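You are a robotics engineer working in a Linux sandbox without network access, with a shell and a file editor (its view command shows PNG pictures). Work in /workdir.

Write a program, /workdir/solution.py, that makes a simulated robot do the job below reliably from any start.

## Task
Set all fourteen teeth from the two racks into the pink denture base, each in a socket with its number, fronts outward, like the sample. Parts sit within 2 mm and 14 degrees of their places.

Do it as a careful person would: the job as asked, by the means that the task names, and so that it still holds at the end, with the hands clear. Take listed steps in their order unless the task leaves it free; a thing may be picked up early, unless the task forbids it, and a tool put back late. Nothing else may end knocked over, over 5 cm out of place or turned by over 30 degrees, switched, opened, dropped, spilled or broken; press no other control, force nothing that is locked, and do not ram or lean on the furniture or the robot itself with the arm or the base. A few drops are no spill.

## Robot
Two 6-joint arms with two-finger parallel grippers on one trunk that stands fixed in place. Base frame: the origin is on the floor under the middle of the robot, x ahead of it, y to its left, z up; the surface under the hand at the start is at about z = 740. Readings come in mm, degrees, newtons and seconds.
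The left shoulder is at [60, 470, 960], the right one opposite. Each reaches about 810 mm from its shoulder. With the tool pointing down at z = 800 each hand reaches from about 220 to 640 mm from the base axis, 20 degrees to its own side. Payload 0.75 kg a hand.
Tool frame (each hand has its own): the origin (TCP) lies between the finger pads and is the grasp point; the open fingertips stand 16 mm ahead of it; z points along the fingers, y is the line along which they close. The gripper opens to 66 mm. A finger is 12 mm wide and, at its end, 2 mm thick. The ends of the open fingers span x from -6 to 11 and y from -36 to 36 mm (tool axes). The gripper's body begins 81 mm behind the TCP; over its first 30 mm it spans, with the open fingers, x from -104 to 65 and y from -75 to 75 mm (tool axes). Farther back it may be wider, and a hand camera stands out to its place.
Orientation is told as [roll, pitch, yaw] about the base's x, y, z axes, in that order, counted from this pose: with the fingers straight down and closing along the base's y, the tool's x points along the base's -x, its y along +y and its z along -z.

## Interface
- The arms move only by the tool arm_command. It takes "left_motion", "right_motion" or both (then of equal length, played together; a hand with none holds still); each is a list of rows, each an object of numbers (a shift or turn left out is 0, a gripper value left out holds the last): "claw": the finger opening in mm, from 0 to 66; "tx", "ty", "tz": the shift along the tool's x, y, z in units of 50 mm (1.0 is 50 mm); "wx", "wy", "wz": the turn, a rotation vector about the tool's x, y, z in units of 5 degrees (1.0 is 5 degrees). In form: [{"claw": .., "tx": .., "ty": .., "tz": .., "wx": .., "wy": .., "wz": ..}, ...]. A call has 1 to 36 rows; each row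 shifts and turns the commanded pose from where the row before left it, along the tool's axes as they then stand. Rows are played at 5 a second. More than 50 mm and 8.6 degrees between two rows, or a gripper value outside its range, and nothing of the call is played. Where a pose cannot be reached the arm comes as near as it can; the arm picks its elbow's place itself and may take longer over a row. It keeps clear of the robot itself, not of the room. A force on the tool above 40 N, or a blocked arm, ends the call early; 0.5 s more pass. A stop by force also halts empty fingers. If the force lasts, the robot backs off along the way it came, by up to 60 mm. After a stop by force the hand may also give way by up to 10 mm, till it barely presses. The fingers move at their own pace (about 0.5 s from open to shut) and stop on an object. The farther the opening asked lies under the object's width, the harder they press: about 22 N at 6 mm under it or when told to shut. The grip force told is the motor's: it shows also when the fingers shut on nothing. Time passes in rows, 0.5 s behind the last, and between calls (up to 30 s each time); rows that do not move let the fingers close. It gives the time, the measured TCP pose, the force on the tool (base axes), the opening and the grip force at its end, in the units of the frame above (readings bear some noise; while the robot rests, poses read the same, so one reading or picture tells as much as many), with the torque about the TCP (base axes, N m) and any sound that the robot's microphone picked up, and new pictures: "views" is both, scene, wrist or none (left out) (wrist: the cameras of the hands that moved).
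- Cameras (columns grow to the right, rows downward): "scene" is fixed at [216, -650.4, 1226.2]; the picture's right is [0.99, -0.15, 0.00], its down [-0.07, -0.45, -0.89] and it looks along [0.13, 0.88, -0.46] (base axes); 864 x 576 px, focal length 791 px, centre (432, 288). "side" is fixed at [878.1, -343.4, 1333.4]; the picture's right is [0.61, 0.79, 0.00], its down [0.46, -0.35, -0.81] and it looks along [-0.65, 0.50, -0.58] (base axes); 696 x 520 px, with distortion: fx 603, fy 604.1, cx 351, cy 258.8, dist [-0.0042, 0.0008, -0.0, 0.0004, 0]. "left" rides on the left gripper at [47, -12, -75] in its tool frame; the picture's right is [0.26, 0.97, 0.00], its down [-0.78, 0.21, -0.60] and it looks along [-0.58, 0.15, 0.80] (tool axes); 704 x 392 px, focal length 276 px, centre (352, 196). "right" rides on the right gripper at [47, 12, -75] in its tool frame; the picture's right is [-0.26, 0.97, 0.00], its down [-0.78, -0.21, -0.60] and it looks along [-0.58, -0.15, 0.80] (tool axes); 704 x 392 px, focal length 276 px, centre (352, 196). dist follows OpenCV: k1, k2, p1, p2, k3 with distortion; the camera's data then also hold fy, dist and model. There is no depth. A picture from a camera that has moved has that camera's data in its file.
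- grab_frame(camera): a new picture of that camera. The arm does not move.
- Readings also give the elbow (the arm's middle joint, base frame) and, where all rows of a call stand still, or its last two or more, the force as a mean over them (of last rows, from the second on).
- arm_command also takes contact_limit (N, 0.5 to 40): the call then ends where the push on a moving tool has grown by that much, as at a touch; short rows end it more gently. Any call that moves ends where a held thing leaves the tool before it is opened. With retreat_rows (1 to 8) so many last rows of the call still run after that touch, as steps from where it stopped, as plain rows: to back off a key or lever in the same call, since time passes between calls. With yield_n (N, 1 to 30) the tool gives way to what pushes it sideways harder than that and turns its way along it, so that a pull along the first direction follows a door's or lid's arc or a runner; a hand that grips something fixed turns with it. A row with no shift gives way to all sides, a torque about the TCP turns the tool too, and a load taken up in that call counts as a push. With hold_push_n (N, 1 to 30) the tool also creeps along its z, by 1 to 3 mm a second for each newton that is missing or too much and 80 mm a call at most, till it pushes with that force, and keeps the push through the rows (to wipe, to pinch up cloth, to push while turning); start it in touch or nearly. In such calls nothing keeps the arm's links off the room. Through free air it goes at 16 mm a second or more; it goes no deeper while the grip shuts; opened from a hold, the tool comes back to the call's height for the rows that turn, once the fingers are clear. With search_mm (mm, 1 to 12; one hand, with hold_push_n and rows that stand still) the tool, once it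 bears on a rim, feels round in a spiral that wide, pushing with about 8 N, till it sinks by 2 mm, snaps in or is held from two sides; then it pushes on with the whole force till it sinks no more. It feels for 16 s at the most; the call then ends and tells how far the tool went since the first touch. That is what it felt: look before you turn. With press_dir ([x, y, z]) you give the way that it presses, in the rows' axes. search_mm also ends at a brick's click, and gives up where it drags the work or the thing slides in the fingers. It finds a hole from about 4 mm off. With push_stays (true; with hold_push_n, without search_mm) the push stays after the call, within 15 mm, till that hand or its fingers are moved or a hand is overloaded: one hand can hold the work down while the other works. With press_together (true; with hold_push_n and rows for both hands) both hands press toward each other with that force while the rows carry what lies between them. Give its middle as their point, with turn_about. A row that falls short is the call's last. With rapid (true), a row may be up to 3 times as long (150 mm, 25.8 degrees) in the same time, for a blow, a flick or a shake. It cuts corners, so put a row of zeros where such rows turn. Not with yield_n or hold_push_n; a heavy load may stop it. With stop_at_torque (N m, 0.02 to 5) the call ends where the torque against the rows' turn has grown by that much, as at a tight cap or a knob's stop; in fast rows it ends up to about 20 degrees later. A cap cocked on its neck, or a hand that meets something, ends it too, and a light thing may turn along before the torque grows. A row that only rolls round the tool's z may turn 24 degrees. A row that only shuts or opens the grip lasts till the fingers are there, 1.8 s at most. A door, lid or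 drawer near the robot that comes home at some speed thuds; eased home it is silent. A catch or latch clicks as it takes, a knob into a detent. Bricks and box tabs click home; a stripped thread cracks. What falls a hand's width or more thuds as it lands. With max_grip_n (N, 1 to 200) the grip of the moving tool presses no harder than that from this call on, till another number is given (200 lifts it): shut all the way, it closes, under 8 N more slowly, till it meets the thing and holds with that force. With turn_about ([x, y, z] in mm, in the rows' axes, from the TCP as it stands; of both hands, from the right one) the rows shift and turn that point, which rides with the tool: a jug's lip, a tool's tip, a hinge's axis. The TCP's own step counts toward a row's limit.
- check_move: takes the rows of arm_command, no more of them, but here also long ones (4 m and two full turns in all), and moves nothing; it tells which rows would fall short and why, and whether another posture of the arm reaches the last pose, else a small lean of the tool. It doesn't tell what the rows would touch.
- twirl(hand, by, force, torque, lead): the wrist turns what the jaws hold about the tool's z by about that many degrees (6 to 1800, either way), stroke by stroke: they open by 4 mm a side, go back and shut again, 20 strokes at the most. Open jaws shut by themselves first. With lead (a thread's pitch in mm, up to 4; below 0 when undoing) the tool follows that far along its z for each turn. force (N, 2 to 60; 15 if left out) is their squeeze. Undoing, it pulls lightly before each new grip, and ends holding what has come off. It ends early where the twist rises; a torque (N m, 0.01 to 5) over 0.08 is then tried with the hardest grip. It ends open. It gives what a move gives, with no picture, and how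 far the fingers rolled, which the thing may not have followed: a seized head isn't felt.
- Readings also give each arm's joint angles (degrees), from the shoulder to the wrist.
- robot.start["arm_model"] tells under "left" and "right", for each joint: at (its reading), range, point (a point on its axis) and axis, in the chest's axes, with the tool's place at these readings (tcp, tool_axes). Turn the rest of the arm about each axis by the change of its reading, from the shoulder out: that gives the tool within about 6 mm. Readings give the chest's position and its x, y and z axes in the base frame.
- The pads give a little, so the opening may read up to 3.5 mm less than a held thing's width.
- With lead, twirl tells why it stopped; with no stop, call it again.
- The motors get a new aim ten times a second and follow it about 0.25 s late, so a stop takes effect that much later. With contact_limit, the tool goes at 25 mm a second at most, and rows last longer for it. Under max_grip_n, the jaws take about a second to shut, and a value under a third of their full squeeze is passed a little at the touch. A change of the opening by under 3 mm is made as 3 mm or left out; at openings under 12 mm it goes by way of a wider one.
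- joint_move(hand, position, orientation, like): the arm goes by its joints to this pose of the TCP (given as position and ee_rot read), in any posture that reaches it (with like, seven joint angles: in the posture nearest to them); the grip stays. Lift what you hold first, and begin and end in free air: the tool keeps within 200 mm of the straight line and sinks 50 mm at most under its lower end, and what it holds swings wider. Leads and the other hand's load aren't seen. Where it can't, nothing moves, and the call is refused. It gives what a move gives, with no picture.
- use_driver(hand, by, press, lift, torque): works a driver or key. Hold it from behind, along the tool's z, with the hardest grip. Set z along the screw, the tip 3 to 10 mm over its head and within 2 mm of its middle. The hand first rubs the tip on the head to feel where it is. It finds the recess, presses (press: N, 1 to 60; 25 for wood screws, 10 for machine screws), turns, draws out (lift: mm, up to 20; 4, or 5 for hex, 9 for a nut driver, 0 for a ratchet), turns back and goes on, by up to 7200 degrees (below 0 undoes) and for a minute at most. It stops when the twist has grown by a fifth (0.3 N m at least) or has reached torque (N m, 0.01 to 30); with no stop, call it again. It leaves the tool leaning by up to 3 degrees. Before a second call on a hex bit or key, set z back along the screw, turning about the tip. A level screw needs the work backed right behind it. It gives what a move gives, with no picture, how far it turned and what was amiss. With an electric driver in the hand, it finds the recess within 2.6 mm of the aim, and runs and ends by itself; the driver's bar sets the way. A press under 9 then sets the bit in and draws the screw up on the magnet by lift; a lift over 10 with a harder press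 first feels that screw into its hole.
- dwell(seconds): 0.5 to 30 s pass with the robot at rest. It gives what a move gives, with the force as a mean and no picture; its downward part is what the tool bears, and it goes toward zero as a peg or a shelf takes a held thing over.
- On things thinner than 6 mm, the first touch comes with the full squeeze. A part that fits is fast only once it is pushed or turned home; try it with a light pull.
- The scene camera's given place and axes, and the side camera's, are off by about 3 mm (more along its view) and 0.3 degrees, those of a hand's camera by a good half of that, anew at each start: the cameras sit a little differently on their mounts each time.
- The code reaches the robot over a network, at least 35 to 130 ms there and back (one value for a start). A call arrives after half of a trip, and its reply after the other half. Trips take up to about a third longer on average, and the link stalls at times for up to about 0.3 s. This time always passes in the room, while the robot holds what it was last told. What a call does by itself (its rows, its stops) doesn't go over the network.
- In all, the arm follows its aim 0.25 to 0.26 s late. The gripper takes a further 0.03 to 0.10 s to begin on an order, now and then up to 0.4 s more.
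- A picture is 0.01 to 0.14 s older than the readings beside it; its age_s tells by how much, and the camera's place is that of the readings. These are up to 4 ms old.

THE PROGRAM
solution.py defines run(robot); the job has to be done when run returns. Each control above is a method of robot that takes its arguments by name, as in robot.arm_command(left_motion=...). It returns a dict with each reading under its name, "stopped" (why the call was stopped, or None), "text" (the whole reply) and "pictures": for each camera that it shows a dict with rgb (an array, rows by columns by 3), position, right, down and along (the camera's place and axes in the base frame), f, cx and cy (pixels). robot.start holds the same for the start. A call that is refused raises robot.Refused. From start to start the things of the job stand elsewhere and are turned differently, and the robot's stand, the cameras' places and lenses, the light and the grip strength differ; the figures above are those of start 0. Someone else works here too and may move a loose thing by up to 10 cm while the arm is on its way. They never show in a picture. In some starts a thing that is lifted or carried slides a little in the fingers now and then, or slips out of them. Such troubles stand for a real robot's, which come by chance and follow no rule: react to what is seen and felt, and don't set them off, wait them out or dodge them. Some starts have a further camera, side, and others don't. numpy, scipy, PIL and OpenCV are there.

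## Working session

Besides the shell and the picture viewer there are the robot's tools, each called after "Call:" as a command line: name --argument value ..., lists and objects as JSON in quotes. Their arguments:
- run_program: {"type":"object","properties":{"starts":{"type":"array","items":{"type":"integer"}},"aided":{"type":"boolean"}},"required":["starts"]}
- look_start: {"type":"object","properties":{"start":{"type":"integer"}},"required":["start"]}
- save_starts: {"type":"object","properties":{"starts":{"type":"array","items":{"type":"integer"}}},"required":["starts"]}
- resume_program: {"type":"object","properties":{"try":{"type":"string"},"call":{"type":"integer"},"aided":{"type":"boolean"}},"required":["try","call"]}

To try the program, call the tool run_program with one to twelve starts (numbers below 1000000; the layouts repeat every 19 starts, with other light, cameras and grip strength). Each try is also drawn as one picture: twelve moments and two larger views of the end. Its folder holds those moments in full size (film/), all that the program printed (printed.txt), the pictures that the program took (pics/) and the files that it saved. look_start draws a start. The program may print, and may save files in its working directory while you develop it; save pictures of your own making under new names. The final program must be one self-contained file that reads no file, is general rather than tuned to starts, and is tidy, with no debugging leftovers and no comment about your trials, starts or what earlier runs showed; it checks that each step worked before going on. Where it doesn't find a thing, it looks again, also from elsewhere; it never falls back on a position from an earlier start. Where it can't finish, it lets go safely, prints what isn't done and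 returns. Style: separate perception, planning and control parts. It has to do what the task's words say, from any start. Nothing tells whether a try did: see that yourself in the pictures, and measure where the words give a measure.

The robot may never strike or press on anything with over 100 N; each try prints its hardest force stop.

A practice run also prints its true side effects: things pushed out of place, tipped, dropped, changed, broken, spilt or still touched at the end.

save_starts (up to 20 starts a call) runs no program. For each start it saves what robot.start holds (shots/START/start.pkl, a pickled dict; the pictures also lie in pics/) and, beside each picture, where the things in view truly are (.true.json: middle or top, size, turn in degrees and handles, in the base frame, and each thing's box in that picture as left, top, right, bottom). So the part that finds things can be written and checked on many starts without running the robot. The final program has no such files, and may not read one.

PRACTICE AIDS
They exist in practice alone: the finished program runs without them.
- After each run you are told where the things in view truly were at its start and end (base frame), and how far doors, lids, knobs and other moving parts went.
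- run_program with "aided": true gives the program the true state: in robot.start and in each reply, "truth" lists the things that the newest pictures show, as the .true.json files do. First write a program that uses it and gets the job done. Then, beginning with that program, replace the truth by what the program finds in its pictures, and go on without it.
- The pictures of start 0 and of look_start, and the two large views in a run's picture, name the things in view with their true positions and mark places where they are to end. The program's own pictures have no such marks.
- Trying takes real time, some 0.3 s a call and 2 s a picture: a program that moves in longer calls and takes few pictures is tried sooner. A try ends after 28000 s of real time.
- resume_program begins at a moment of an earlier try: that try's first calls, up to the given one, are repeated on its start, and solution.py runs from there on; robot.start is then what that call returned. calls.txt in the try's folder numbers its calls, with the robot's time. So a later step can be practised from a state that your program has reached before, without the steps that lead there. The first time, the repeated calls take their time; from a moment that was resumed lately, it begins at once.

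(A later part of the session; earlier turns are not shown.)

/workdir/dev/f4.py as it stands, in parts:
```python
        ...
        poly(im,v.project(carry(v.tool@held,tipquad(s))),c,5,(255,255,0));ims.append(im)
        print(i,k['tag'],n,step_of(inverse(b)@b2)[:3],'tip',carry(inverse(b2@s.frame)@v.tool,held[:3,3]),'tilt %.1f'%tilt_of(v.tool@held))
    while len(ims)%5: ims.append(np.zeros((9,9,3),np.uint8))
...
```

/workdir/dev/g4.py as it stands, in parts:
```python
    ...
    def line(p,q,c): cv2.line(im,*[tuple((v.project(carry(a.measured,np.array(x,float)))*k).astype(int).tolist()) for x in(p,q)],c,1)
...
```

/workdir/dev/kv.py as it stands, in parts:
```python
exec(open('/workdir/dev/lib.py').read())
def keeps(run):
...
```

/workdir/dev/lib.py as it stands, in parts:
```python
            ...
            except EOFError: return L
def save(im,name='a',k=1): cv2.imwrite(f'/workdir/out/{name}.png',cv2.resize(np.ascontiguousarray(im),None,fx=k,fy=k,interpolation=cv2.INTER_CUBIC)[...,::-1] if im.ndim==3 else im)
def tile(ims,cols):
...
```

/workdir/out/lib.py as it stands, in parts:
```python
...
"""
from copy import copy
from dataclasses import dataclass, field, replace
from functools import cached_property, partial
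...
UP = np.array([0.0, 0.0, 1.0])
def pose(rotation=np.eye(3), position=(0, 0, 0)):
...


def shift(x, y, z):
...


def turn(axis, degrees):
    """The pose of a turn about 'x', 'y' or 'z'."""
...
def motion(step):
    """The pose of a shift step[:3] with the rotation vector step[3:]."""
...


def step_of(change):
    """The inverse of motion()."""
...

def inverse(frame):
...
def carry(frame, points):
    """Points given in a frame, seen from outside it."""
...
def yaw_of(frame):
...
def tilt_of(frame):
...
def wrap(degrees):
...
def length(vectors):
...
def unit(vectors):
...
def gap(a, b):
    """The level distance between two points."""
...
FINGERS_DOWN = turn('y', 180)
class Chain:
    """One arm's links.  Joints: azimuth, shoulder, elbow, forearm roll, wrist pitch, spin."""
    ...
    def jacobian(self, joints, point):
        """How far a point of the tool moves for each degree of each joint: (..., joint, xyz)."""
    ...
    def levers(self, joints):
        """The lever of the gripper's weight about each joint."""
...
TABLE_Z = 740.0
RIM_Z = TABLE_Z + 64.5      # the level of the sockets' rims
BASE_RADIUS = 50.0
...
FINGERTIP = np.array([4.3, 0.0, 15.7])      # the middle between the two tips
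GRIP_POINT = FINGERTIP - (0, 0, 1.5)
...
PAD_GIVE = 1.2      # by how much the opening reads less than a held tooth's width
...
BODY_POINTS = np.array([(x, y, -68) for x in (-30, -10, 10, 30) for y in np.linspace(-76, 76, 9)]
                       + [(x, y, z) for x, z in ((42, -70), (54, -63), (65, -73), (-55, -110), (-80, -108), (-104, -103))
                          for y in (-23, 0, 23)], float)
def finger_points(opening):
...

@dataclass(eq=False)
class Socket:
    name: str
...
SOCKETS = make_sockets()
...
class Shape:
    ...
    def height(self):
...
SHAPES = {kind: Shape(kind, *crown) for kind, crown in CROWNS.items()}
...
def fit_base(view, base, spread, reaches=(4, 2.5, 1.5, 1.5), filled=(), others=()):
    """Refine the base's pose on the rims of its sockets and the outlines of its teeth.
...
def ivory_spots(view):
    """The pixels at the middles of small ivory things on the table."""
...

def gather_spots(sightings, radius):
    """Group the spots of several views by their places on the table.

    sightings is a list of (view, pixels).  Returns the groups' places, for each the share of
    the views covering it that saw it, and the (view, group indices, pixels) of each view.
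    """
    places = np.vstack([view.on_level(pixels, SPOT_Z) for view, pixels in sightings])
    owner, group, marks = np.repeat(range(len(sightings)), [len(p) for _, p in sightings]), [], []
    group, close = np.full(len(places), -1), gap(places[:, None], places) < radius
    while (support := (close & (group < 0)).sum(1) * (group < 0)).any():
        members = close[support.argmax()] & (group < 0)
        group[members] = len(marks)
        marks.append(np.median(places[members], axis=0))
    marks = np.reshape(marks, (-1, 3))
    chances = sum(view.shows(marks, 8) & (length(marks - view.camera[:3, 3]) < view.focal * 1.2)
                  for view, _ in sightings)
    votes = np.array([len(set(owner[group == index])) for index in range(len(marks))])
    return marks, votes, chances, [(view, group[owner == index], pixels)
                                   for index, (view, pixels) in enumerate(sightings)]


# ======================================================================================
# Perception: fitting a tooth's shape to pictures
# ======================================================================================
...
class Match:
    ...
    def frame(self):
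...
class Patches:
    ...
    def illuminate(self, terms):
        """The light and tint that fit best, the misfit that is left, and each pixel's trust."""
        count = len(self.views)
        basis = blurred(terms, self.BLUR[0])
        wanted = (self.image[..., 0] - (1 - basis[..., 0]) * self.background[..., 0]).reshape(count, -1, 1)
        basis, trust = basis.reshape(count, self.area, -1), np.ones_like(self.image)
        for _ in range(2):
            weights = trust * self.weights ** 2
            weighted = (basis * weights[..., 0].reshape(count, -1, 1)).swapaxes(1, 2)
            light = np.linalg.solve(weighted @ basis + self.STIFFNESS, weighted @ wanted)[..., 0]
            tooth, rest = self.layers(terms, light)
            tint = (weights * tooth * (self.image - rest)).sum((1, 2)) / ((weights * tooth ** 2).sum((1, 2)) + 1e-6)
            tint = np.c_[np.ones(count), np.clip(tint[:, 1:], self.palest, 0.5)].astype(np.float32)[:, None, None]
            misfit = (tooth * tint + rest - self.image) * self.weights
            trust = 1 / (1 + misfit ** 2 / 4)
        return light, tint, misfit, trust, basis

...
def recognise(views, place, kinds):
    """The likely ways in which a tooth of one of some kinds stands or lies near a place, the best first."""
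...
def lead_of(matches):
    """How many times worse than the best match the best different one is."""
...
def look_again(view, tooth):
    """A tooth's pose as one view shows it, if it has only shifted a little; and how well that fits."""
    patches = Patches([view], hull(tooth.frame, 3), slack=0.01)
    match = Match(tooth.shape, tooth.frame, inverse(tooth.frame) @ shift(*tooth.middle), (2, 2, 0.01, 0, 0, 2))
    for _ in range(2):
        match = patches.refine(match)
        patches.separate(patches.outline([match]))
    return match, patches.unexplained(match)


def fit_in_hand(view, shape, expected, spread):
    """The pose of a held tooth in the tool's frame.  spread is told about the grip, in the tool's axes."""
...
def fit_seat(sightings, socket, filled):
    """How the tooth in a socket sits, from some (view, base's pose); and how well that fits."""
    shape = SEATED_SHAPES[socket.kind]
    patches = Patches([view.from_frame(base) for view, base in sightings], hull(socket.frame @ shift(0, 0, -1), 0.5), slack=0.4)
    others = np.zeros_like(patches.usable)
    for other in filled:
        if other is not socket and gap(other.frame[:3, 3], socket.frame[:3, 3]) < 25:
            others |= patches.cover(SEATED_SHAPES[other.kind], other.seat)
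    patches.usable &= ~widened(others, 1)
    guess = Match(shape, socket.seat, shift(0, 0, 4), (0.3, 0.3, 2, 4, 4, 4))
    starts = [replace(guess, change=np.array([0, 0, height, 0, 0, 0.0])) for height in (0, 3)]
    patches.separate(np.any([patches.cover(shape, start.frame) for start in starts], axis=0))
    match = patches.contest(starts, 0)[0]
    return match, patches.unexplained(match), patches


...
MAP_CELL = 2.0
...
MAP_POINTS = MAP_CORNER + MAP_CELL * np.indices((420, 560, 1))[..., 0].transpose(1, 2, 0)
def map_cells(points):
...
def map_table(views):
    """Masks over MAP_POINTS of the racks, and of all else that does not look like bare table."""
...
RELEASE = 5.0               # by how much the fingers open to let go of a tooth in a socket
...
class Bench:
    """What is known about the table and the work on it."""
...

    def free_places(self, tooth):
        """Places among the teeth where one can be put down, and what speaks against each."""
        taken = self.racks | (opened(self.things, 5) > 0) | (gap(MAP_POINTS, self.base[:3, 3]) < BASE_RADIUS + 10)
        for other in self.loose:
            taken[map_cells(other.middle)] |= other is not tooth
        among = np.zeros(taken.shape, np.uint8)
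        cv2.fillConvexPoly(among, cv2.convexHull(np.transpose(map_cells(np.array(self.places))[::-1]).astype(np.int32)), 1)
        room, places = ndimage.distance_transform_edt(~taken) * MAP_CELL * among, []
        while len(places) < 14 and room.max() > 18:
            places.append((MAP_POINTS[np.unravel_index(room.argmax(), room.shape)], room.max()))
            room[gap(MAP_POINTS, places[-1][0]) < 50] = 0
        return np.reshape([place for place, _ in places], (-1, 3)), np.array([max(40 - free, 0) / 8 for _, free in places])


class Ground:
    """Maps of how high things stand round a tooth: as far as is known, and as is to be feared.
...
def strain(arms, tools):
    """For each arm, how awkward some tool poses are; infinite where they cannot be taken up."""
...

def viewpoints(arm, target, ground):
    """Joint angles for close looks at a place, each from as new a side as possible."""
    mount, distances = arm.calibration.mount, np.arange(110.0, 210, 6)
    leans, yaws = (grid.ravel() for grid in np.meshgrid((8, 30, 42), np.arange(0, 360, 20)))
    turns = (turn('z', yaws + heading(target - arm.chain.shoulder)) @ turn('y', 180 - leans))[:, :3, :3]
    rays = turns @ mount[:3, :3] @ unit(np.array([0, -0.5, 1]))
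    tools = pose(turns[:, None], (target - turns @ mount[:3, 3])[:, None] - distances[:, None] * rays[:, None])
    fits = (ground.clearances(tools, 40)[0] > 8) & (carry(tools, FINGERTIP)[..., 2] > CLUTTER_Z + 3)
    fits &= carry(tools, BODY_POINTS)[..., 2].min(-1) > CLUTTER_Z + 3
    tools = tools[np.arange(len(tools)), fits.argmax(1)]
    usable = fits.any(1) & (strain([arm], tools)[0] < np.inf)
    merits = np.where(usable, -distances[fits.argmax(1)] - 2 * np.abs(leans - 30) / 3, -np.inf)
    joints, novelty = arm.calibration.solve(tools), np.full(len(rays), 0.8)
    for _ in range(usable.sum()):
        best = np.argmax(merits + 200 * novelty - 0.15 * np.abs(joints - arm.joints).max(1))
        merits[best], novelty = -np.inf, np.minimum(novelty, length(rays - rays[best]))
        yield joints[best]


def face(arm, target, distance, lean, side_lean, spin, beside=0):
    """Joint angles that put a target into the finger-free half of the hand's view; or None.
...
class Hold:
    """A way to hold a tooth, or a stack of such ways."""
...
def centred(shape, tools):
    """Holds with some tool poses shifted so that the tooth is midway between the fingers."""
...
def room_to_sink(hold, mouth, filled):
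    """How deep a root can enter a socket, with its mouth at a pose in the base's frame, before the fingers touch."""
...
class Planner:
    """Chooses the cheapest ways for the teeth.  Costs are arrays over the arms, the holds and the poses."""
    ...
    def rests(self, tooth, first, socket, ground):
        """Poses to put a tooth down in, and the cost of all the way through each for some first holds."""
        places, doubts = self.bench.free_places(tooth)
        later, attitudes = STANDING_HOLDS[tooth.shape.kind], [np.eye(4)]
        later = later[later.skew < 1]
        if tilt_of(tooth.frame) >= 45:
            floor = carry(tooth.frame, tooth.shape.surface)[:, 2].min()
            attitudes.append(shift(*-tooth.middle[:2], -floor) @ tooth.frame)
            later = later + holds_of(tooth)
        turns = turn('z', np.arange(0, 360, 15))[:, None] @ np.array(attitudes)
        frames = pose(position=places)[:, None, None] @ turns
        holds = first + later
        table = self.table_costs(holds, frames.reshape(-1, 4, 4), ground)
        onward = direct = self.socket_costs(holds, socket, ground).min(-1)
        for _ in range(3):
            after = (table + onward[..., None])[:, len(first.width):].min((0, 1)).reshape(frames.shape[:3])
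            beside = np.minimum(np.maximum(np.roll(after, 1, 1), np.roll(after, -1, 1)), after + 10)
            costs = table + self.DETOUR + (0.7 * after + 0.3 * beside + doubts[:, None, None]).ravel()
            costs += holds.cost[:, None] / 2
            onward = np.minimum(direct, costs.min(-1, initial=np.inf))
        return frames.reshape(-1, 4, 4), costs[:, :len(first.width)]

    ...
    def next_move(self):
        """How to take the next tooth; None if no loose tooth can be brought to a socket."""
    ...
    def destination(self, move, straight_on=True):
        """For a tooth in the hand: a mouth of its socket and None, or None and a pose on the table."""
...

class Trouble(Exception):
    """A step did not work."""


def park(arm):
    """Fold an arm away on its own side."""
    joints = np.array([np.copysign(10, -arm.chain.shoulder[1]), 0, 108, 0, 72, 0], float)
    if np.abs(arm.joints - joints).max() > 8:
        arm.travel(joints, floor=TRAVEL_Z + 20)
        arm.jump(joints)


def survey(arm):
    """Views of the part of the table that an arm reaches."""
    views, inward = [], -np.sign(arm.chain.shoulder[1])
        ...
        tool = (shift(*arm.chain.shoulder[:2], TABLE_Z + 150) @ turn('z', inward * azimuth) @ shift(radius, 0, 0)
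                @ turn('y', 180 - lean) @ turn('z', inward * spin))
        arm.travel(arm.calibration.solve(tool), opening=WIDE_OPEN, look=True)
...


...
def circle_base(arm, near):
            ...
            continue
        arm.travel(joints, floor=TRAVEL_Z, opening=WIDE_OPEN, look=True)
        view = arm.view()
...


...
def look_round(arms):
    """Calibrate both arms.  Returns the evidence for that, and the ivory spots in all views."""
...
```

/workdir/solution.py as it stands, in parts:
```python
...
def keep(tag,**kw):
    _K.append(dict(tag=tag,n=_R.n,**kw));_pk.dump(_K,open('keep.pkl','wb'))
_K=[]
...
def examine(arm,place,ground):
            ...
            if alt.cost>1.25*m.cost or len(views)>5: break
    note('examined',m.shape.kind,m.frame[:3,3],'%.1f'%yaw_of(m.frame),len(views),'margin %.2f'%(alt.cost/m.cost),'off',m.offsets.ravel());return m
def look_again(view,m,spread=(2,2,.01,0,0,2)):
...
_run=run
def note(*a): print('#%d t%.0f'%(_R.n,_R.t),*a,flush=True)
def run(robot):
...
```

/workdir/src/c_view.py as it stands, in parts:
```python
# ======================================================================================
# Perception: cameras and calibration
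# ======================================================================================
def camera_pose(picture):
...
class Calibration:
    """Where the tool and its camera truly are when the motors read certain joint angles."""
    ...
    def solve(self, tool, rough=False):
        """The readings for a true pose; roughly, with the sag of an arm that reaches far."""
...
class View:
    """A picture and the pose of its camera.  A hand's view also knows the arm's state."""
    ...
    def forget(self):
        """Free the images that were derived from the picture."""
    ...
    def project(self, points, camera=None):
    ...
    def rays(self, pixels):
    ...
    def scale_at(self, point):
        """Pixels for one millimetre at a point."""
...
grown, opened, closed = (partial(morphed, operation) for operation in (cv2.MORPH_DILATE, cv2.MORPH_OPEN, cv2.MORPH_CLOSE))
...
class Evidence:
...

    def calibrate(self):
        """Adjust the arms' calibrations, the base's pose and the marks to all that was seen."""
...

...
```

View /workdir/out/a.png

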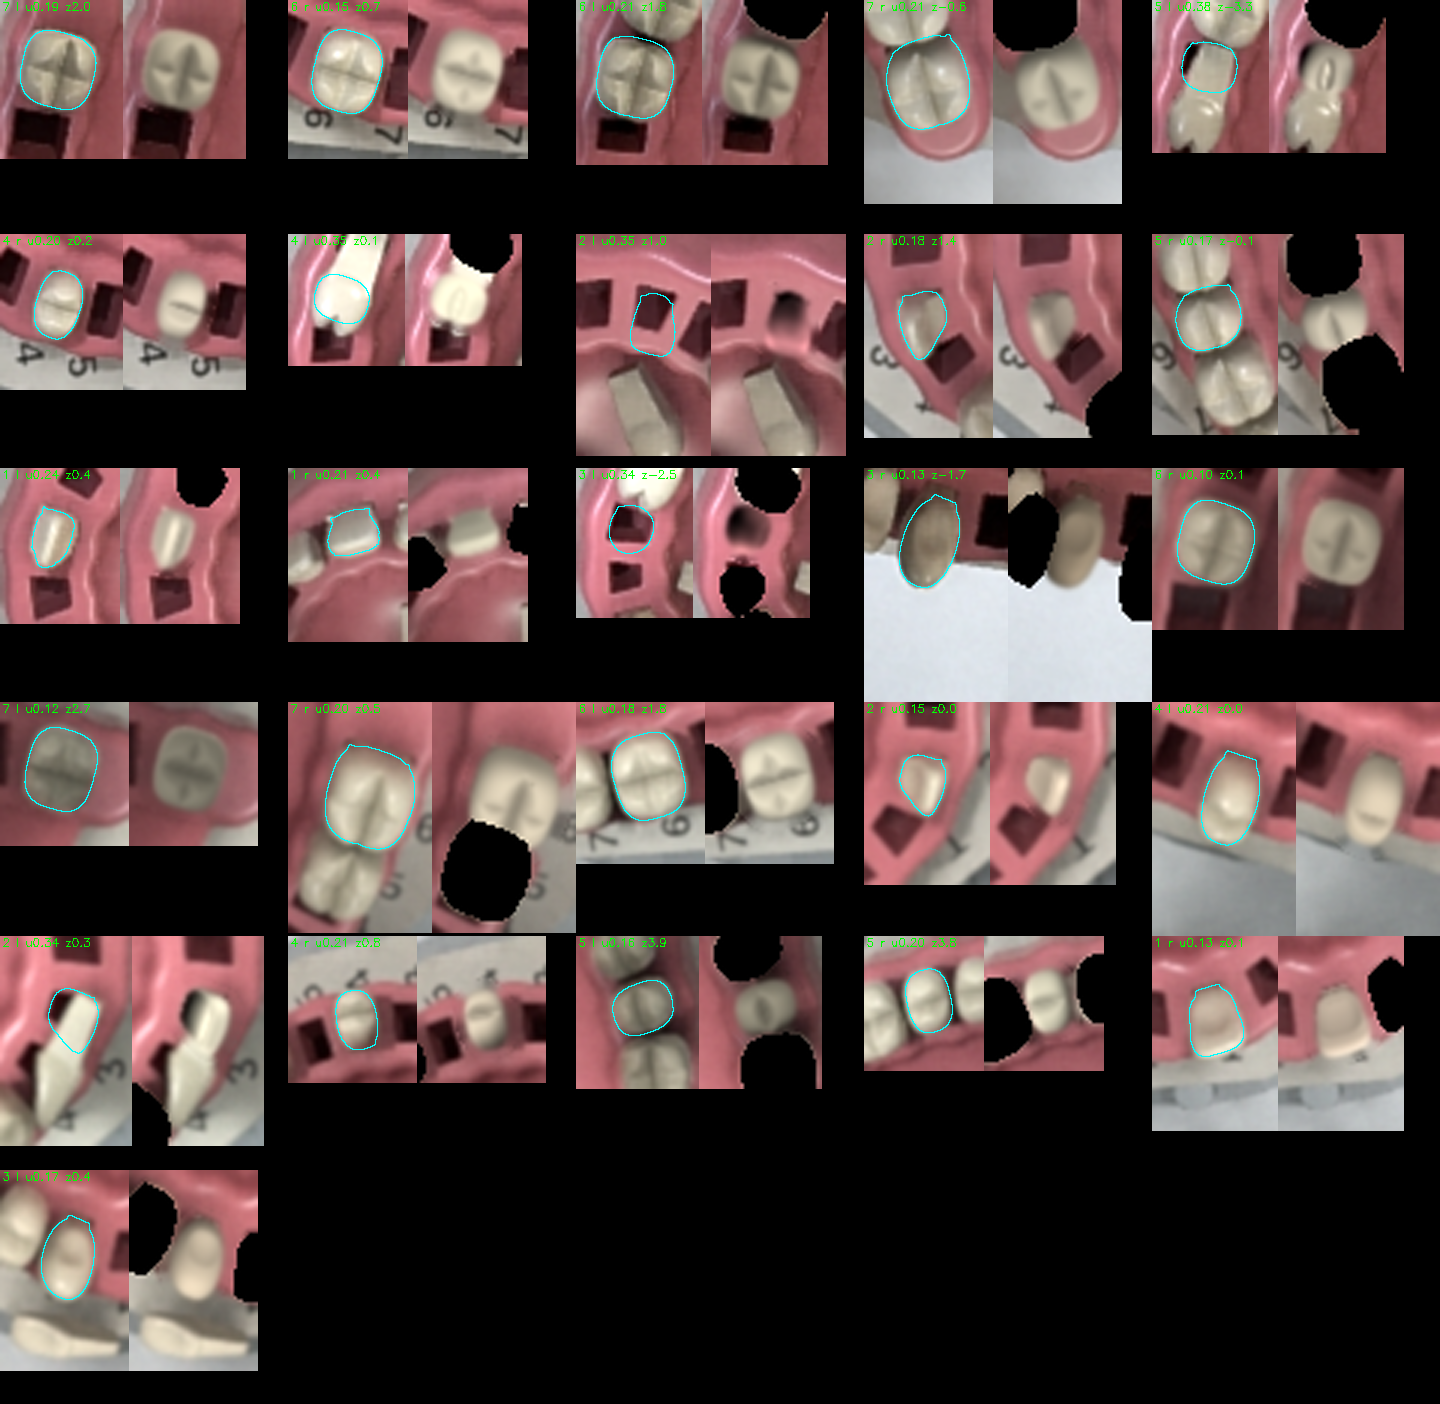

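```bash
cd /workdir; python3 - <<'E'
s=open('src/f_fit.py').read()
s=s.replace("self.palest, 0.5)]","self.palest, (0.6, 0.2))]").replace("    return match, patches.unexplained(match), patches\n","    return match, patches.unexplained(match)\n")
open('src/f_fit.py','w').write(s)

s=open('src/e_spot.py').read()
s=s.replace('''def gather_spots(''','''def locate_spot(views, near, within):
    """Where the rays of some views meet in the ivory spots nearest to a place; None if too few see one."""
    across, targets = [], []
    for view in views:
        pixels = ivory_spots(view)
        distances = length(pixels - view.project(near)) / view.scale_at(near)
        if distances.min(initial=np.inf) < within:
            ray = view.rays(pixels[distances.argmin()])
            across.append(np.eye(3) - np.outer(ray, ray))
            targets.append(across[-1] @ view.camera[:3, 3])
    if len(across) < min(len(views), 2):
        return None
    return np.linalg.solve(sum(across) + 0.002 * np.eye(3), sum(targets) + 0.002 * near)


def gather_spots(''').replace("    owner, group, marks = np.repeat(range(len(sightings)), [len(p) for _, p in sightings]), [], []\n","    owner, marks = np.repeat(range(len(sightings)), [len(pixels) for _, pixels in sightings]), []\n")
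open('src/e_spot.py','w').write(s)

s=open('src/k_plan.py').read()
s=s.replace('''def viewpoints(arm, target, ground):''','''def viewpoints(arm, target, ground, nearest=110):''').replace("np.arange(110.0, 210, 6)","np.arange(nearest, 210.0, 6)")
s=s.replace('''@dataclass(eq=False)
class Move:''','''def next_aim(misses):
    """Where to try a socket's mouth next, from where the root has landed on its rim so far."""
    grid = np.mgrid[-3:3.1:0.25, -3:3.1:0.25].reshape(2, -1).T
    belief = np.exp(-(length(grid) / 1.3) ** 2)
    for miss in misses:
        belief *= 1 - 0.9 * np.exp(-(length(grid - miss[:2]) / 0.9) ** 4)
    return np.r_[grid[(np.exp(-(length(grid[:, None] - grid) / 0.8) ** 2) @ belief).argmax()], 0]


@dataclass(eq=False)
class Move:''')
s=s.replace('''    def free_places(self, tooth):
        """Places among the teeth where one can be put down, and what speaks against each."""
        taken = self.racks | (opened(self.things, 5) > 0) | (gap(MAP_POINTS, self.base[:3, 3]) < BASE_RADIUS + 10)
        for other in self.loose:
            taken[map_cells(other.middle)] |= other is not tooth
''','''    def bareness(self):
        """For each of MAP_POINTS, how far the table is bare round it."""
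        taken = self.racks | (opened(self.things, 5) > 0) | (gap(MAP_POINTS, self.base[:3, 3]) < BASE_RADIUS + 10)
        for other in self.loose:
            taken[map_cells(other.middle)] = True
        return ndimage.distance_transform_edt(~taken) * MAP_CELL

    def free_places(self):
        """Places among the teeth where one can be put down, and what speaks against each."""
''').replace("among = np.zeros(taken.shape, np.uint8)","among = np.zeros(self.racks.shape, np.uint8)").replace("ndimage.distance_transform_edt(~taken) * MAP_CELL * among","self.bareness() * among").replace("free_places(tooth)","free_places()")
s=s.replace('''# ======================================================================================
# Planning: how to hold''','''def base_lookout(arm, spin, bench):
    """Joint angles that show the base, and a held tooth against bare table beside it."""
    bareness, options = bench.bareness(), []
    for extra in (0, -40, 40, -80, 80):
        for beside in (-60, 60):
            joints = face(arm, bench.base[:3, 3], 42, 0, 0, wrap(spin + extra), beside)
            if joints is not None:
                tool = arm.calibration.tool(joints)
                eye = (tool @ arm.calibration.mount)[:3, 3]
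                ray = carry(tool, FINGERTIP) - eye
                backdrop = bareness[map_cells(eye + ray * (TABLE_Z - eye[2]) / ray[2])]
                options.append((min(backdrop, 30) - abs(extra) / 8 - tilt_of(tool @ FINGERS_DOWN) / 3, joints))
    return max(options, key=lambda option: option[0], default=(0, None))[1]


# ======================================================================================
# Planning: how to hold''')
open('src/k_plan.py','w').write(s)
E
cat > src/m_arm.py <<'E'
# ======================================================================================
# Control: one arm
# ======================================================================================

TRAVEL_Z = RIM_Z + 34       # the gripper crosses the table no lower than this


class Trouble(Exception):
    """A step did not work."""


class Arm:
    """Moves one arm to true poses in spite of the sag and friction of its joints.

    Friction holds a joint still until its aim is a dead band away.  So a joint that is to
    move is aimed that much beyond its goal, and every move ends with all aims set back to
    the middles of their bands, where nothing creeps.
    """

    SAG = np.array([0, 0.0030, 0.0015, 0, 0, 0])        # degrees for each millimetre of lever

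    def __init__(self, robot, hand):
        self.robot, self.hand = robot, hand
        self.chain = Chain(robot.start['arm_model'][hand], np.array(robot.start['chest position']))
        self.parked = np.array([np.copysign(10, -self.chain.shoulder[1]), 0, 108, 0, 72, 0])
        self.band = np.array([0.14, 1.2, 0.38, 0.13, 0.24, 0.14])
        self.bias = np.zeros(6)
        self.read(robot.start)
        self.aim = self.measured
        self.calibration = Calibration(self.chain, inverse(self.measured) @ camera_pose(robot.start['pictures'][hand]))

    @property
    def tool(self):
        return self.calibration.tool(self.joints)

    def read(self, reply):
        rotation = Rotation.from_euler('xyz', reply[f'{self.hand}_ee_rot'], degrees=True).as_matrix()
        self.measured = pose(rotation, reply[f'{self.hand}_position']) @ FINGERS_DOWN
        self.joints = self.chain.solve(self.measured)
        self.opening = reply[f'{self.hand}_width']
        self.reply = reply

    def view(self):
        """The view of the hand's camera from where it stands."""
        picture = (self.reply.get('pictures') or {}).get(self.hand)
        if picture is None:
            picture = self.robot.grab_frame(camera=self.hand)['pictures'][self.hand]
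        return View(picture, self.calibration, self.joints, self.opening)

    def jump(self, joints):
        """Go by the robot's own joint move, which also makes its aim known exactly."""
        aim = self.chain.tool(joints)
        angles = Rotation.from_matrix((aim @ inverse(FINGERS_DOWN))[:3, :3]).as_euler('xyz', degrees=True)
        self.read(self.robot.joint_move(hand=self.hand, position=aim[:3, 3].tolist(), orientation=angles.tolist()))
        self.aim = aim

    def play(self, aims, opening=None, look=False, **options):
        """Send a row for each set of joint aims; an opening goes with the first."""
        most_mm, most_degrees = (140, 24) if options.get('rapid') else (48, 8.2)
        rows = []
        for aim in self.chain.tool(np.array(aims)):
            step = step_of(inverse(self.aim) @ aim)
            count = int(max(length(step[:3]) / most_mm, length(step[3:]) / most_degrees)) + 1
            for index in range(count):
                travel = step[:3] @ motion(step * index / count)[:3, :3]
                values = np.r_[travel / 50, step[3:] / 5] / count
                rows.append(dict(zip(('tx', 'ty', 'tz', 'wx', 'wy', 'wz'), values.tolist())))
            self.aim = aim
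        if opening is not None:
            rows[0]['claw'] = float(opening)
        while rows:
            part, rows = rows[:36], rows[36:]
            views = 'wrist' if look and not rows else 'none'
            self.read(self.robot.arm_command(**{f'{self.hand}_motion': part}, views=views, **options))
            if self.reply['stopped']:
                self.aim = self.measured
                raise Trouble(f"the {self.hand} arm stopped: {self.reply['stopped']}")

    def resting_aim(self, joints):
        return joints - self.SAG * self.chain.levers(joints) - self.bias

    def follow(self, path, **options):
        """Pass through a list of joint angles and come to rest at the last."""
        aims, previous, way = [], self.joints, np.zeros(6)
        for joints in path:
            way = np.where(np.abs(joints - previous) > 0.02, np.sign(joints - previous), way)
            aims.append(self.resting_aim(joints) + way * self.band)
            previous = joints
        self.play(aims + [aims[-1], self.resting_aim(path[-1])], **options)

    def travel(self, goal, **options):
        """Swing to some joint angles, over all that is on the table."""
        distance = length(self.chain.tool(goal)[:3, 3] - self.measured[:3, 3])
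        count = int(max(distance / 45, np.abs(goal - self.joints).max() / 16)) + 3
        share = (1 - np.cos(np.linspace(0, np.pi, count + 1)[1:, None])) / 2
        path = self.joints + share * (goal - self.joints)
        outline = np.vstack([finger_points(max(self.opening, options.get('opening', 0))), BODY_POINTS])
        for joints in path[:-1]:
            heights = carry(self.calibration.tool(joints), outline)[:, 2]
            joints[1] += max(TRAVEL_Z - heights.min(), 0) / self.chain.jacobian(joints, outline[heights.argmin()])[1, 2]
        self.follow(path, rapid=True, **options)

    def park(self):
        """Fold away on the arm's own side."""
        if np.abs(self.joints - self.parked).max() > 8:
            self.travel(self.parked)
            self.jump(self.parked)

    def glide(self, goal, pace=10.0, **options):
        """Take the tool straight to a true pose, pace millimetres to the row."""
        start = self.tool
        step = step_of(inverse(start) @ goal)
        count = int(max(length(step[:3]) / pace, length(step[3:]) / 6)) + 1
        path = self.calibration.solve(start @ np.array([motion(step * index / count) for index in range(1, count + 1)]))
        self.follow(np.clip(path, Chain.LOWEST - [4, 4, 12, 4, 8, 4], Chain.HIGHEST + [4, 1.5, 4, 4, 4, 4]), **options)

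    def rise(self, height, pace=10.0, **options):
        self.glide(shift(0, 0, height) @ self.tool, pace, **options)

    def nudge(self, change, learn=True, **options):
        """Turn some joints a little while friction holds the others; learn their bands from it."""
        goal, way = self.joints + change, np.sign(change)
        rest = self.resting_aim(goal)
        self.play([rest + way * self.band] * 2 + [rest], **options)
        if learn:
            miss = np.clip(self.joints - goal, -0.6, 0.6)
            self.bias += np.where(way, 0.15, 0.35) * miss
            self.band = np.maximum(self.band - 0.08 * way * miss, 0.08)

    def slope(self, point):
        """The way a point of the tool goes for each millimetre that the shoulder alone lifts it."""
        swing = self.chain.jacobian(self.joints, point)[1]
        return swing / swing[2]

    def sink(self, point, depth, **options):
        """Lower a point of the tool by the shoulder alone, which keeps it on a known line."""
        self.nudge(np.eye(6)[1] * -depth / self.chain.jacobian(self.joints, point)[1, 2], learn=False, **options)

    def settle(self, point, target, level, height, along=UP, tries=10):
        """Bring a point of the tool within height of a target, and within level of a line through it.

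        Returns by how much it is left off that line and off that height.
        """
        for remaining in range(tries, -1, -1):
            error = target - carry(self.tool, point)
            beside = (error - along * error[2])[:2]
            if not remaining or (length(beside) <= level and abs(error[2]) <= height):
                return length(beside), abs(error[2])
            swings = self.chain.jacobian(self.joints, point)
            flat = (swings - along * swings[:, 2:])[:, :2]
            second = max((4, 3, 2), key=lambda joint: abs(np.linalg.det(unit(flat[[0, joint]]))) + (0.25 * joint - 1))
            if abs(error[2]) > 0.8 * height:
                used, angles = [0, 1, second], np.linalg.solve(swings[[0, 1, second]].T, error)
            else:
                used, angles = [0, second], np.linalg.solve(flat[[0, second]].T, beside)
            change = np.zeros(6)
            change[used] = np.clip(angles * (np.abs(angles) * length(swings[used]) > 0.6 * level), -3, 3)
            self.nudge(change)

    def grip(self, opening, **options):
        """Move the fingers alone."""
        self.play([self.resting_aim(self.joints)] * 2, opening, **options)


E
python3 - <<'E'
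s=open('/workdir/src/n_survey.py').read()
a=s.index('class Trouble');b=s.index('def survey')
s=s[:a]+s[b:]
s=s.replace("park(arm)","arm.park()").replace("floor=TRAVEL_Z, ","")
s=s.replace('''def survey(arm):
    """Views of the part of the table that an arm reaches."""''','''def survey(arm, twist=0):
    """Views of the part of the table that an arm reaches; a twist of the hand gives other ones."""''').replace("turn('z', inward * spin))","turn('z', inward * (spin + twist)))")
s=s.rstrip()+'\n\n\n'
open('/workdir/src/n_survey.py','w').write(s)
E
cat > src/p_job.py <<'E'
# ======================================================================================
# Control: the job
# ======================================================================================

class Job:
    """Finds the teeth and sets them one by one, checking each step and recovering from what goes wrong."""

    MOST_STEPS = 110
    MOST_SEARCHES = 12

    def __init__(self, robot):
        self.arms = [Arm(robot, hand) for hand in ('left', 'right')]
        self.bench = self.planner = None
        self.arm = self.arms[0]     # the arm at work; the other is parked
        self.carrying = None        # the move of the tooth in the hand, with its hold as measured
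        self.decoys = []            # ivory spots that proved not to be teeth
        self.searches = 0

    def use(self, arm):
        if arm is not self.arm:
            self.arm.park()
        self.arm = arm

    def use_nearest(self, place):
        """Take the arm nearest to a place, unless the one at work is nearly as near."""
        self.use(min(self.arms, key=lambda arm: gap(arm.chain.shoulder, place) - 25 * (arm is self.arm)))

    # ---- Finding the teeth

    def missing_kinds(self):
        """One entry for each tooth that is not accounted for."""
        kinds = [socket.kind for socket in SOCKETS if socket not in self.bench.filled]
        for tooth in self.bench.loose + ([self.carrying.tooth] if self.carrying else []):
            if tooth.shape.kind in kinds:
                kinds.remove(tooth.shape.kind)
        return kinds

    def examine(self, place, kinds=tuple(SHAPES)):
        """Look closely at a place; a tooth recognised there joins the loose ones and is returned with its views."""
        self.use_nearest(place)
        views, tooth = [], None
        for joints in islice(viewpoints(self.arm, place, Ground(self.bench)), 6):
            self.arm.travel(joints, opening=40, look=True)
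            views.append(self.arm.view())
            spot = locate_spot(views, place, 14)
            if len(views) >= 3:
                if spot is None:
                    break
                matches, unexplained = recognise(views, spot, kinds)
                tooth = matches[0] if unexplained < 0.3 else None
                note('examined', matches[0].shape.kind, matches[0].middle, 'yaw %.0f tilt %.0f' % (yaw_of(matches[0].frame), tilt_of(matches[0].frame)), len(views), 'u %.2f lead %.2f' % (unexplained, lead_of(matches)), spot, true_of(matches[0].middle))  #DEV
                if unexplained > 0.5 or (tooth and lead_of(matches) > 1.25):
                    break
        keep('examine', views=views, place=place, tooth=tooth)  #DEV
        for view in views:
            view.forget()
        if tooth is None:
            self.decoys.append(place)
            return None, views
        self.bench.loose = [other for other in self.bench.loose if length(other.middle - tooth.middle) > 4] + [tooth]
        if tilt_of(tooth.frame) < 10:
            self.bench.places.append(tooth.frame[:3, 3])
        return tooth, views

    def examine_spots(self, seen):
        """Examine the ivory spots of some views, the surest first, till no tooth is missing."""
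        marks, votes, chances, _ = gather_spots(seen, 8)
        marks, found = list(marks[np.argsort(-votes / (chances + 1.5))[:np.sum(votes > 0.2 * chances)]]), []
        while marks and self.missing_kinds():
            surest = marks[:len(self.missing_kinds())]
            place = marks.pop(int(np.argmin([gap(mark, self.arm.tool[:3, 3]) for mark in surest])))
            if all(gap(place, other) > 11 for other in self.decoys + [tooth.middle for tooth in self.bench.loose]):
                found.append(self.examine(place))
        return [(tooth, views) for tooth, views in found if tooth]

    def prepare(self):
        """Calibrate, map the table and recognise the teeth, which then serve to calibrate more finely."""
        for arm in self.arms:
            arm.jump(arm.parked)
        evidence, seen = look_round(self.arms)
        self.bench = Bench(evidence.base, *map_table([view for view, _ in seen]))
        self.planner = Planner(self.arms, self.bench)
        note('base', evidence.base[:3, 3], yaw_of(evidence.base))  #DEV
        found = [(tooth, views) for tooth, views in self.examine_spots(seen) if tilt_of(tooth.frame) < 10]
        for tooth, views in found:
            evidence.add_mark(tooth.middle, (TABLE_Z + tooth.shape.height / 2, 0.1), views,
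                              [view.project(tooth.middle) + offset for view, offset in zip(views, tooth.offsets)])
        evidence.calibrate()
        self.bench.base = evidence.base
        for (tooth, _), mark in zip(found[::-1], evidence.marks[::-1]):
            tooth.expected = shift(*mark - tooth.middle) @ tooth.expected
        note('base', evidence.base[:3, 3], yaw_of(evidence.base), 'missing', self.missing_kinds())  #DEV
        keep('bench', racks=self.bench.racks, things=self.bench.things, base=evidence.base)  #DEV

    def search(self):
        """Look over the base and the table for teeth that are not accounted for."""
        self.searches += 1
        self.inspect(self.bench.filled, 3)
        for arm in sorted(self.arms, key=lambda arm: arm is not self.arm):
            if self.missing_kinds():
                self.use(arm)
                self.examine_spots([(view, ivory_spots(view)) for view in survey(arm, (0, 100, -100)[self.searches % 3])])

    # ---- The base

    def sight(self, view, others=()):
        """The base's pose in a view, found anew if it is no longer where it was."""
        base, agreeing = fit_base(view, self.bench.base, (1.5, 1.5, 0.7, 0.1, 0.1, 0.5), filled=self.bench.filled, others=others)
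        note('sight', agreeing, step_of(inverse(self.bench.base) @ base))  #DEV
        return base

    def inspect(self, sockets, looks):
        """Look at the base from several sides; sockets whose teeth do not sit right count as empty again."""
        sightings = []
        self.use_nearest(self.bench.base[:3, 3])
        for joints in islice(viewpoints(self.arm, self.bench.base[:3, 3], Ground(self.bench), 125), looks):
            self.arm.travel(joints, opening=40, look=True)
            view = self.arm.view()
            sightings.append((view, self.sight(view)))
        keep('inspect', views=[view for view, _ in sightings], bases=[base for _, base in sightings], filled=[socket.name for socket in self.bench.filled])  #DEV
        wrong = []
        for socket in sockets:
            match, unexplained = fit_seat(sightings, socket, self.bench.filled)
            note('seat', socket.name, 'u %.2f' % unexplained, match.change, true_of(carry(self.bench.base @ socket.seat, (0, 0, 8))))  #DEV
            if unexplained > 0.36 or match.change[2] > 2.5:
                wrong.append(socket)
        self.bench.filled = [socket for socket in self.bench.filled if socket not in wrong]
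        return not wrong

    # ---- Handling a tooth

    def confirm(self, tooth):
        """A loose tooth as the hand now sees it."""
        view = self.arm.view()
        match, unexplained = look_again(view, tooth)
        note('confirm', 'u %.2f' % unexplained, match.change)  #DEV
        keep('confirm', views=[view], tooth=match)  #DEV
        if unexplained > 0.5:
            self.bench.loose.remove(tooth)
            raise Trouble(f'the {tooth.shape.kind} is no longer where it was')
        tooth.expected, tooth.change = match.frame, np.zeros(6)

    def measure(self, view):
        """Update the hold of the tooth in the hand."""
        hold = self.carrying.hold
        spread = (0.7, 0.3, 0.5, 2, 2, 4) if hold.blind else (0.8, 0.35, 0.6, 8, 10, 6)
        match, unexplained = fit_in_hand(view, hold.shape, inverse(hold.tool), spread)
        note('in hand', 'u %.2f' % unexplained, match.change, 'tip', match.frame[:3, 3] - match.expected[:3, 3], 'w', view.opening, 'tilt %.0f' % tilt_of(view.tool @ match.frame), true_of(carry(view.tool @ match.frame, (0, 0, hold.shape.height / 2)), True))  #DEV
        keep('hand', views=[view], tooth=match)  #DEV
        if unexplained < 0.4:
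            self.carrying.hold = Hold(hold.shape, inverse(match.frame), view.opening + PAD_GIVE)

    def take(self, move):
        """Pick a loose tooth up."""
        arm, tooth, hold = move.arm, move.tooth, move.hold
        note('-----', tooth.shape.kind, tooth.middle, 'for', move.socket.name, arm.hand, 'lean %.0f skew %.0f' % (hold.lean, hold.skew), 'rolling' * bool(hold.rolling), 'w %.1f' % hold.width)  #DEV
        self.use(arm)
        self.bench.failures.append(tooth.frame @ hold.tool)
        arm.travel(arm.calibration.solve(shift(0, 0, 45) @ tooth.frame @ hold.tool), opening=hold.approach)
        arm.glide(shift(0, 0, 13) @ tooth.frame @ hold.tool, 12, look=True)
        self.confirm(tooth)
        arm.glide(tooth.frame @ hold.tool, 5)
        errors = arm.settle(GRIP_POINT, carry(tooth.frame @ hold.tool, GRIP_POINT), 0.6, 0.6)
        note('settled', np.array(errors))  #DEV
        self.confirm(tooth)
        if max(errors) > 1.6:
            raise Trouble(f'the fingers could not be brought round the {tooth.shape.kind}')
        hold = centred(tooth.shape, (inverse(tooth.frame) @ arm.tool)[None])[0]
        self.bench.loose.remove(tooth)
        arm.grip(0)
        if abs(arm.opening + PAD_GIVE - hold.width) > 2.2:
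            arm.grip(move.hold.approach)
            raise Trouble(f'the fingers did not close properly on the {tooth.shape.kind}')
        self.carrying = replace(move, hold=hold)
        arm.rise(30, look=True)
        self.measure(arm.view())
        self.bench.failures.pop()

    def put_down(self, frame):
        """Put the tooth in the hand on the table, and see how it has come to rest."""
        arm, hold = self.arm, self.carrying.hold
        note('put down', frame[:3, 3], 'yaw %.0f tilt %.0f' % (yaw_of(frame), tilt_of(frame)))  #DEV
        surface = carry(frame, hold.shape.surface)
        foot = carry(inverse(frame @ hold.tool), surface[surface[:, 2].argmin()])
        arm.travel(arm.calibration.solve(shift(0, 0, 45) @ frame @ hold.tool))
        arm.glide(shift(0, 0, 5) @ frame @ hold.tool, 12)
        for _ in range(4):
            if carry(arm.tool, foot)[2] > TABLE_Z + 0.4:
                arm.sink(foot, carry(arm.tool, foot)[2] - TABLE_Z + 1.5)
        place = carry(arm.tool @ inverse(hold.tool), (0, 0, 10))
        note('down', carry(arm.tool, foot), 'tilt %.1f' % tilt_of(arm.tool @ inverse(hold.tool)))  #DEV
        arm.grip(arm.opening + 10)
        self.carrying = None
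        arm.rise(40)
        self.examine(place, [hold.shape.kind])

    def set_in(self, mouth):
        """Lower the tooth in the hand into a mouth of its socket and let go; False if it would not enter."""
        arm, bench, socket = self.arm, self.bench, self.carrying.socket
        joints = base_lookout(arm, arm.calibration.solve(bench.base @ mouth @ self.carrying.hold.tool)[5], bench)
        if joints is None:
            return False
        arm.travel(joints, look=True)
        view = arm.view()
        self.measure(view)
        base, hold = self.sight(view), self.carrying.hold
        tip = inverse(hold.tool)[:3, 3]

        def over(offset):
            return shift(*offset) @ base @ mouth @ hold.tool

        def offset():
            return carry(arm.tool, tip) - (base @ mouth)[:3, 3]

        if strain([arm], over(15 * UP))[0] == np.inf:
            return False
        arm.travel(arm.calibration.solve(over(24 * UP)))
        arm.glide(over(14 * UP), look=True)
        view = arm.view()
        nearer, agreeing = fit_base(view, base, (0.6, 0.6, 0.3, 0.05, 0.05, 0.1), (2, 1.5), bench.filled,
                                    [(hold.shape, inverse(base) @ arm.tool @ inverse(hold.tool))])
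        note('hover', agreeing, step_of(inverse(base) @ nearer), offset())  #DEV
        base = nearer if agreeing >= 40 else base
        keep('hover', views=[view], base=base, held=inverse(hold.tool), socket=socket.name)  #DEV
        room, misses = room_to_sink(hold, mouth, bench.filled), []
        arm.settle(tip, (base @ mouth)[:3, 3] + 14 * UP, 0.9, 3)
        while len(misses) < 7:
            above = next_aim(misses) + 3.2 * arm.slope(tip) - 0.4 * (arm.slope(tip) - UP)
            arm.glide(over(above), 4)
            errors = arm.settle(tip, (base @ mouth)[:3, 3] + above, 0.35, 1.3, arm.slope(tip))
            start = offset()  #DEV
            arm.sink(tip, offset()[2] + 5.5)
            note('sunk', np.array(errors), start, '->', offset(), 'room %.1f' % room, arm.opening)  #DEV
            if offset()[2] < -2:
                break
            misses.append(offset())
        else:
            arm.rise(25)
            return False
        if -offset()[2] > room + 0.7 > 3.2:
            arm.glide(over(offset() * [1, 1, 0] - room * UP), 3)
        keep('deep', views=[arm.view()], base=base, held=inverse(hold.tool), socket=socket.name)  #DEV
        arm.grip(arm.opening + RELEASE)
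        note('released', offset())  #DEV
        self.carrying = None
        bench.filled.append(socket)
        arm.rise(26, 7)
        if not self.inspect([socket], 2):
            raise Trouble(f'the tooth does not sit right in socket {socket.name}')
        return True

    def deliver(self):
        """Bring the tooth in the hand to its socket, or else to a place where it can be taken better."""
        for straight_on in (True, True, False):
            mouth, rest = self.planner.destination(self.carrying, straight_on)
            if rest is not None:
                return self.put_down(rest)
            if mouth is not None and self.set_in(mouth):
                return None
        return self.put_down(self.carrying.tooth.frame)

    def withdraw(self):
        """Bring the arm at work back into free air after some trouble."""
        if self.carrying and self.arm.opening < 1.5:
            self.carrying = None
        for step in (partial(self.arm.rise, 40), self.arm.park):
            with suppress(Trouble):
                step()

    # ---- The whole

    def step(self):
        """Do the next thing; False when there is nothing more to do."""
        if self.carrying:
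            self.deliver()
        elif len(self.bench.filled) == len(SOCKETS):
            return not self.inspect(SOCKETS, 4)
        elif self.missing_kinds() and self.searches < self.MOST_SEARCHES and self.lost:
            self.lost = False
            self.search()
        else:
            move = self.planner.next_move() if self.bench.loose else None
            if move is not None:
                self.take(move)
            elif self.searches < 3:
                self.search()
            else:
                return False
        return True

    def work(self):
        self.prepare()
        self.lost = True
        for _ in range(self.MOST_STEPS):
            try:
                if not self.step():
                    break
            except Trouble as trouble:
                note('TROUBLE', trouble)  #DEV
                print(f'Recovering: {trouble}.')
                self.lost = True
                self.withdraw()


def run(robot):
    job = Job(robot)
    job.work()
    job.arm.park()
    print('Not set:', [socket.name for socket in SOCKETS if socket not in job.bench.filled])
E
python3 - <<'E'
s=open('/workdir/src/a_head.py').read()
s=s.replace("from copy import copy\n","from contextlib import suppress\nfrom copy import copy\n").replace("partial\n","partial\nfrom itertools import islice\n",1)
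open('/workdir/src/a_head.py','w').write(s)
s=open('/workdir/src/c_view.py').read()
s=s.replace('''    def calibrate(self):''','''    def add_mark(self, mark, level, views, pixels):
        self.spots += [(view, [len(self.marks)], pixel) for view, pixel in zip(views, pixels)]
        self.marks = np.vstack([self.marks, mark])
        self.levels.append(level)

    def calibrate(self):''')
open('/workdir/src/c_view.py','w').write(s)
E
cat > dev/wrap.py <<'E'


# ---- development wrapper
import pickle as _pk, sys as _sys, time as _time, traceback as _tb, resource as _rs
np.set_printoptions(suppress=True,linewidth=220,precision=2,formatter={'float':lambda v:'%.1f'%v})
class _Log:
    def __init__(s,r):
        s.r=r;s.start=r.start;s.Refused=r.Refused;s.f=open('log.pkl','wb');s.k=open('keep.pkl','wb');s.n=0;s.t=0;s.truth=[];s.put('start',{},r.start)
    def put(s,name,kw,rep):
        d={k:v for k,v in rep.items()};d['pictures']={c:dict(p,rgb=cv2.imencode('.png',np.asarray(p['rgb']))[1]) for c,p in (rep.get('pictures') or {}).items()};d['call']=name;d['kw']=kw
        for p in (rep.get('pictures') or {}).values(): p['n']=s.n
        s.t=rep.get('time',s.t)
        if rep.get('truth'): s.truth=rep['truth']
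        _pk.dump(d,s.f);s.f.flush()
        if rep.get('stopped') or 'reach' in rep.get('text','') or 'sound' in rep.get('text',''): print('#%d'%s.n,'STOP',rep.get('stopped'),[l for l in rep['text'].split('\n') if 'reach' in l or 'sound' in l],flush=True)
    def __getattr__(s,name):
        def call(**kw):
            rep=getattr(s.r,name)(**kw);s.n+=1;s.put(name,kw,rep);return rep
        return call
_run=run;_vi=View.__init__
def _init(s,p,*a): _vi(s,p,*a);s.n=p.get('n')
View.__init__=_init
def note(*a): print('#%d t%.0f'%(_R.n,_R.t),*a,flush=True)
def true_of(p,rel=False):
    T=[t for t in _R.truth if t['name'] in SHAPES]
    if not T: return ''
    t=min(T,key=lambda t:length(t['centre']-p));return '| TRUE %s d%s yaw %.0f tilt %.0f'%(t['name'][:7],np.array(t['centre'])-p,t['yaw'],t['tilt'])
def keep(tag,**kw):
    if 'views' in kw: kw['views']=[dict(n=v.n,hand='left' if v.calibration.chain.shoulder[1]>0 else 'right',joints=v.joints,opening=v.opening,cal=(v.calibration.values,v.calibration.nominal_mount)) for v in kw['views']]
    if kw.get('tooth') is not None: m=kw['tooth'];kw['tooth']=dict(vars(m),shape=m.shape.kind)
    _pk.dump(dict(tag=tag,n=_R.n,truth=_R.truth,**kw),_R.k);_R.k.flush()
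def run(robot):
    global _R
    old=_sys.stdout;_sys.stdout=open('out.txt','w');t0=_time.time();c0=_time.process_time();_R=_Log(robot)
    try: _run(_R)
    except Exception: print(_tb.format_exc())
    finally:
        print('wall %.0f cpu %.0f mem %.0f'%(_time.time()-t0,_time.process_time()-c0,_rs.getrusage(0).ru_maxrss/1000));_sys.stdout.close();_sys.stdout=old;print(''.join(open('out.txt').readlines()[-3:])[-300:])
E
cat > dev/build.sh <<'E'
#!/bin/bash
# build.sh [dev test file ...]  -> solution.py with logging wrapper;  build.sh final -> clean
cd /workdir
if [ "$1" == final ]; then cat src/*.py | grep -v '#DEV$' > solution.py; else cat src/*.py $(for f in "$@"; do echo dev/$f.py; done) dev/wrap.py > solution.py; fi
cat src/*.py | grep -v '#DEV$' > out/lib.py; python3 -m py_compile solution.py
E
python3 - <<'E'
s=open('/workdir/dev/lib.py').read()
s=s.replace("def save(","""class Pic(dict):
    def __getitem__(s,k):
        v=dict.__getitem__(s,k);return cv2.imdecode(v,1) if k=='rgb' and v.ndim<3 else v
_load=load
def load(run):
    L=_load(run)
    for r in L: r['pictures']={c:Pic(p) for c,p in r['pictures'].items()}
    return L
def save(""")
open('/workdir/dev/lib.py','w').write(s)
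E
dev/build.sh; df -h /workdir | tail -1; du -sh runs/010_start0 runs/010_start0/pics
```

```text
/dev/vda        252G  3.1G   79G   4% /
265M	runs/010_start0
```

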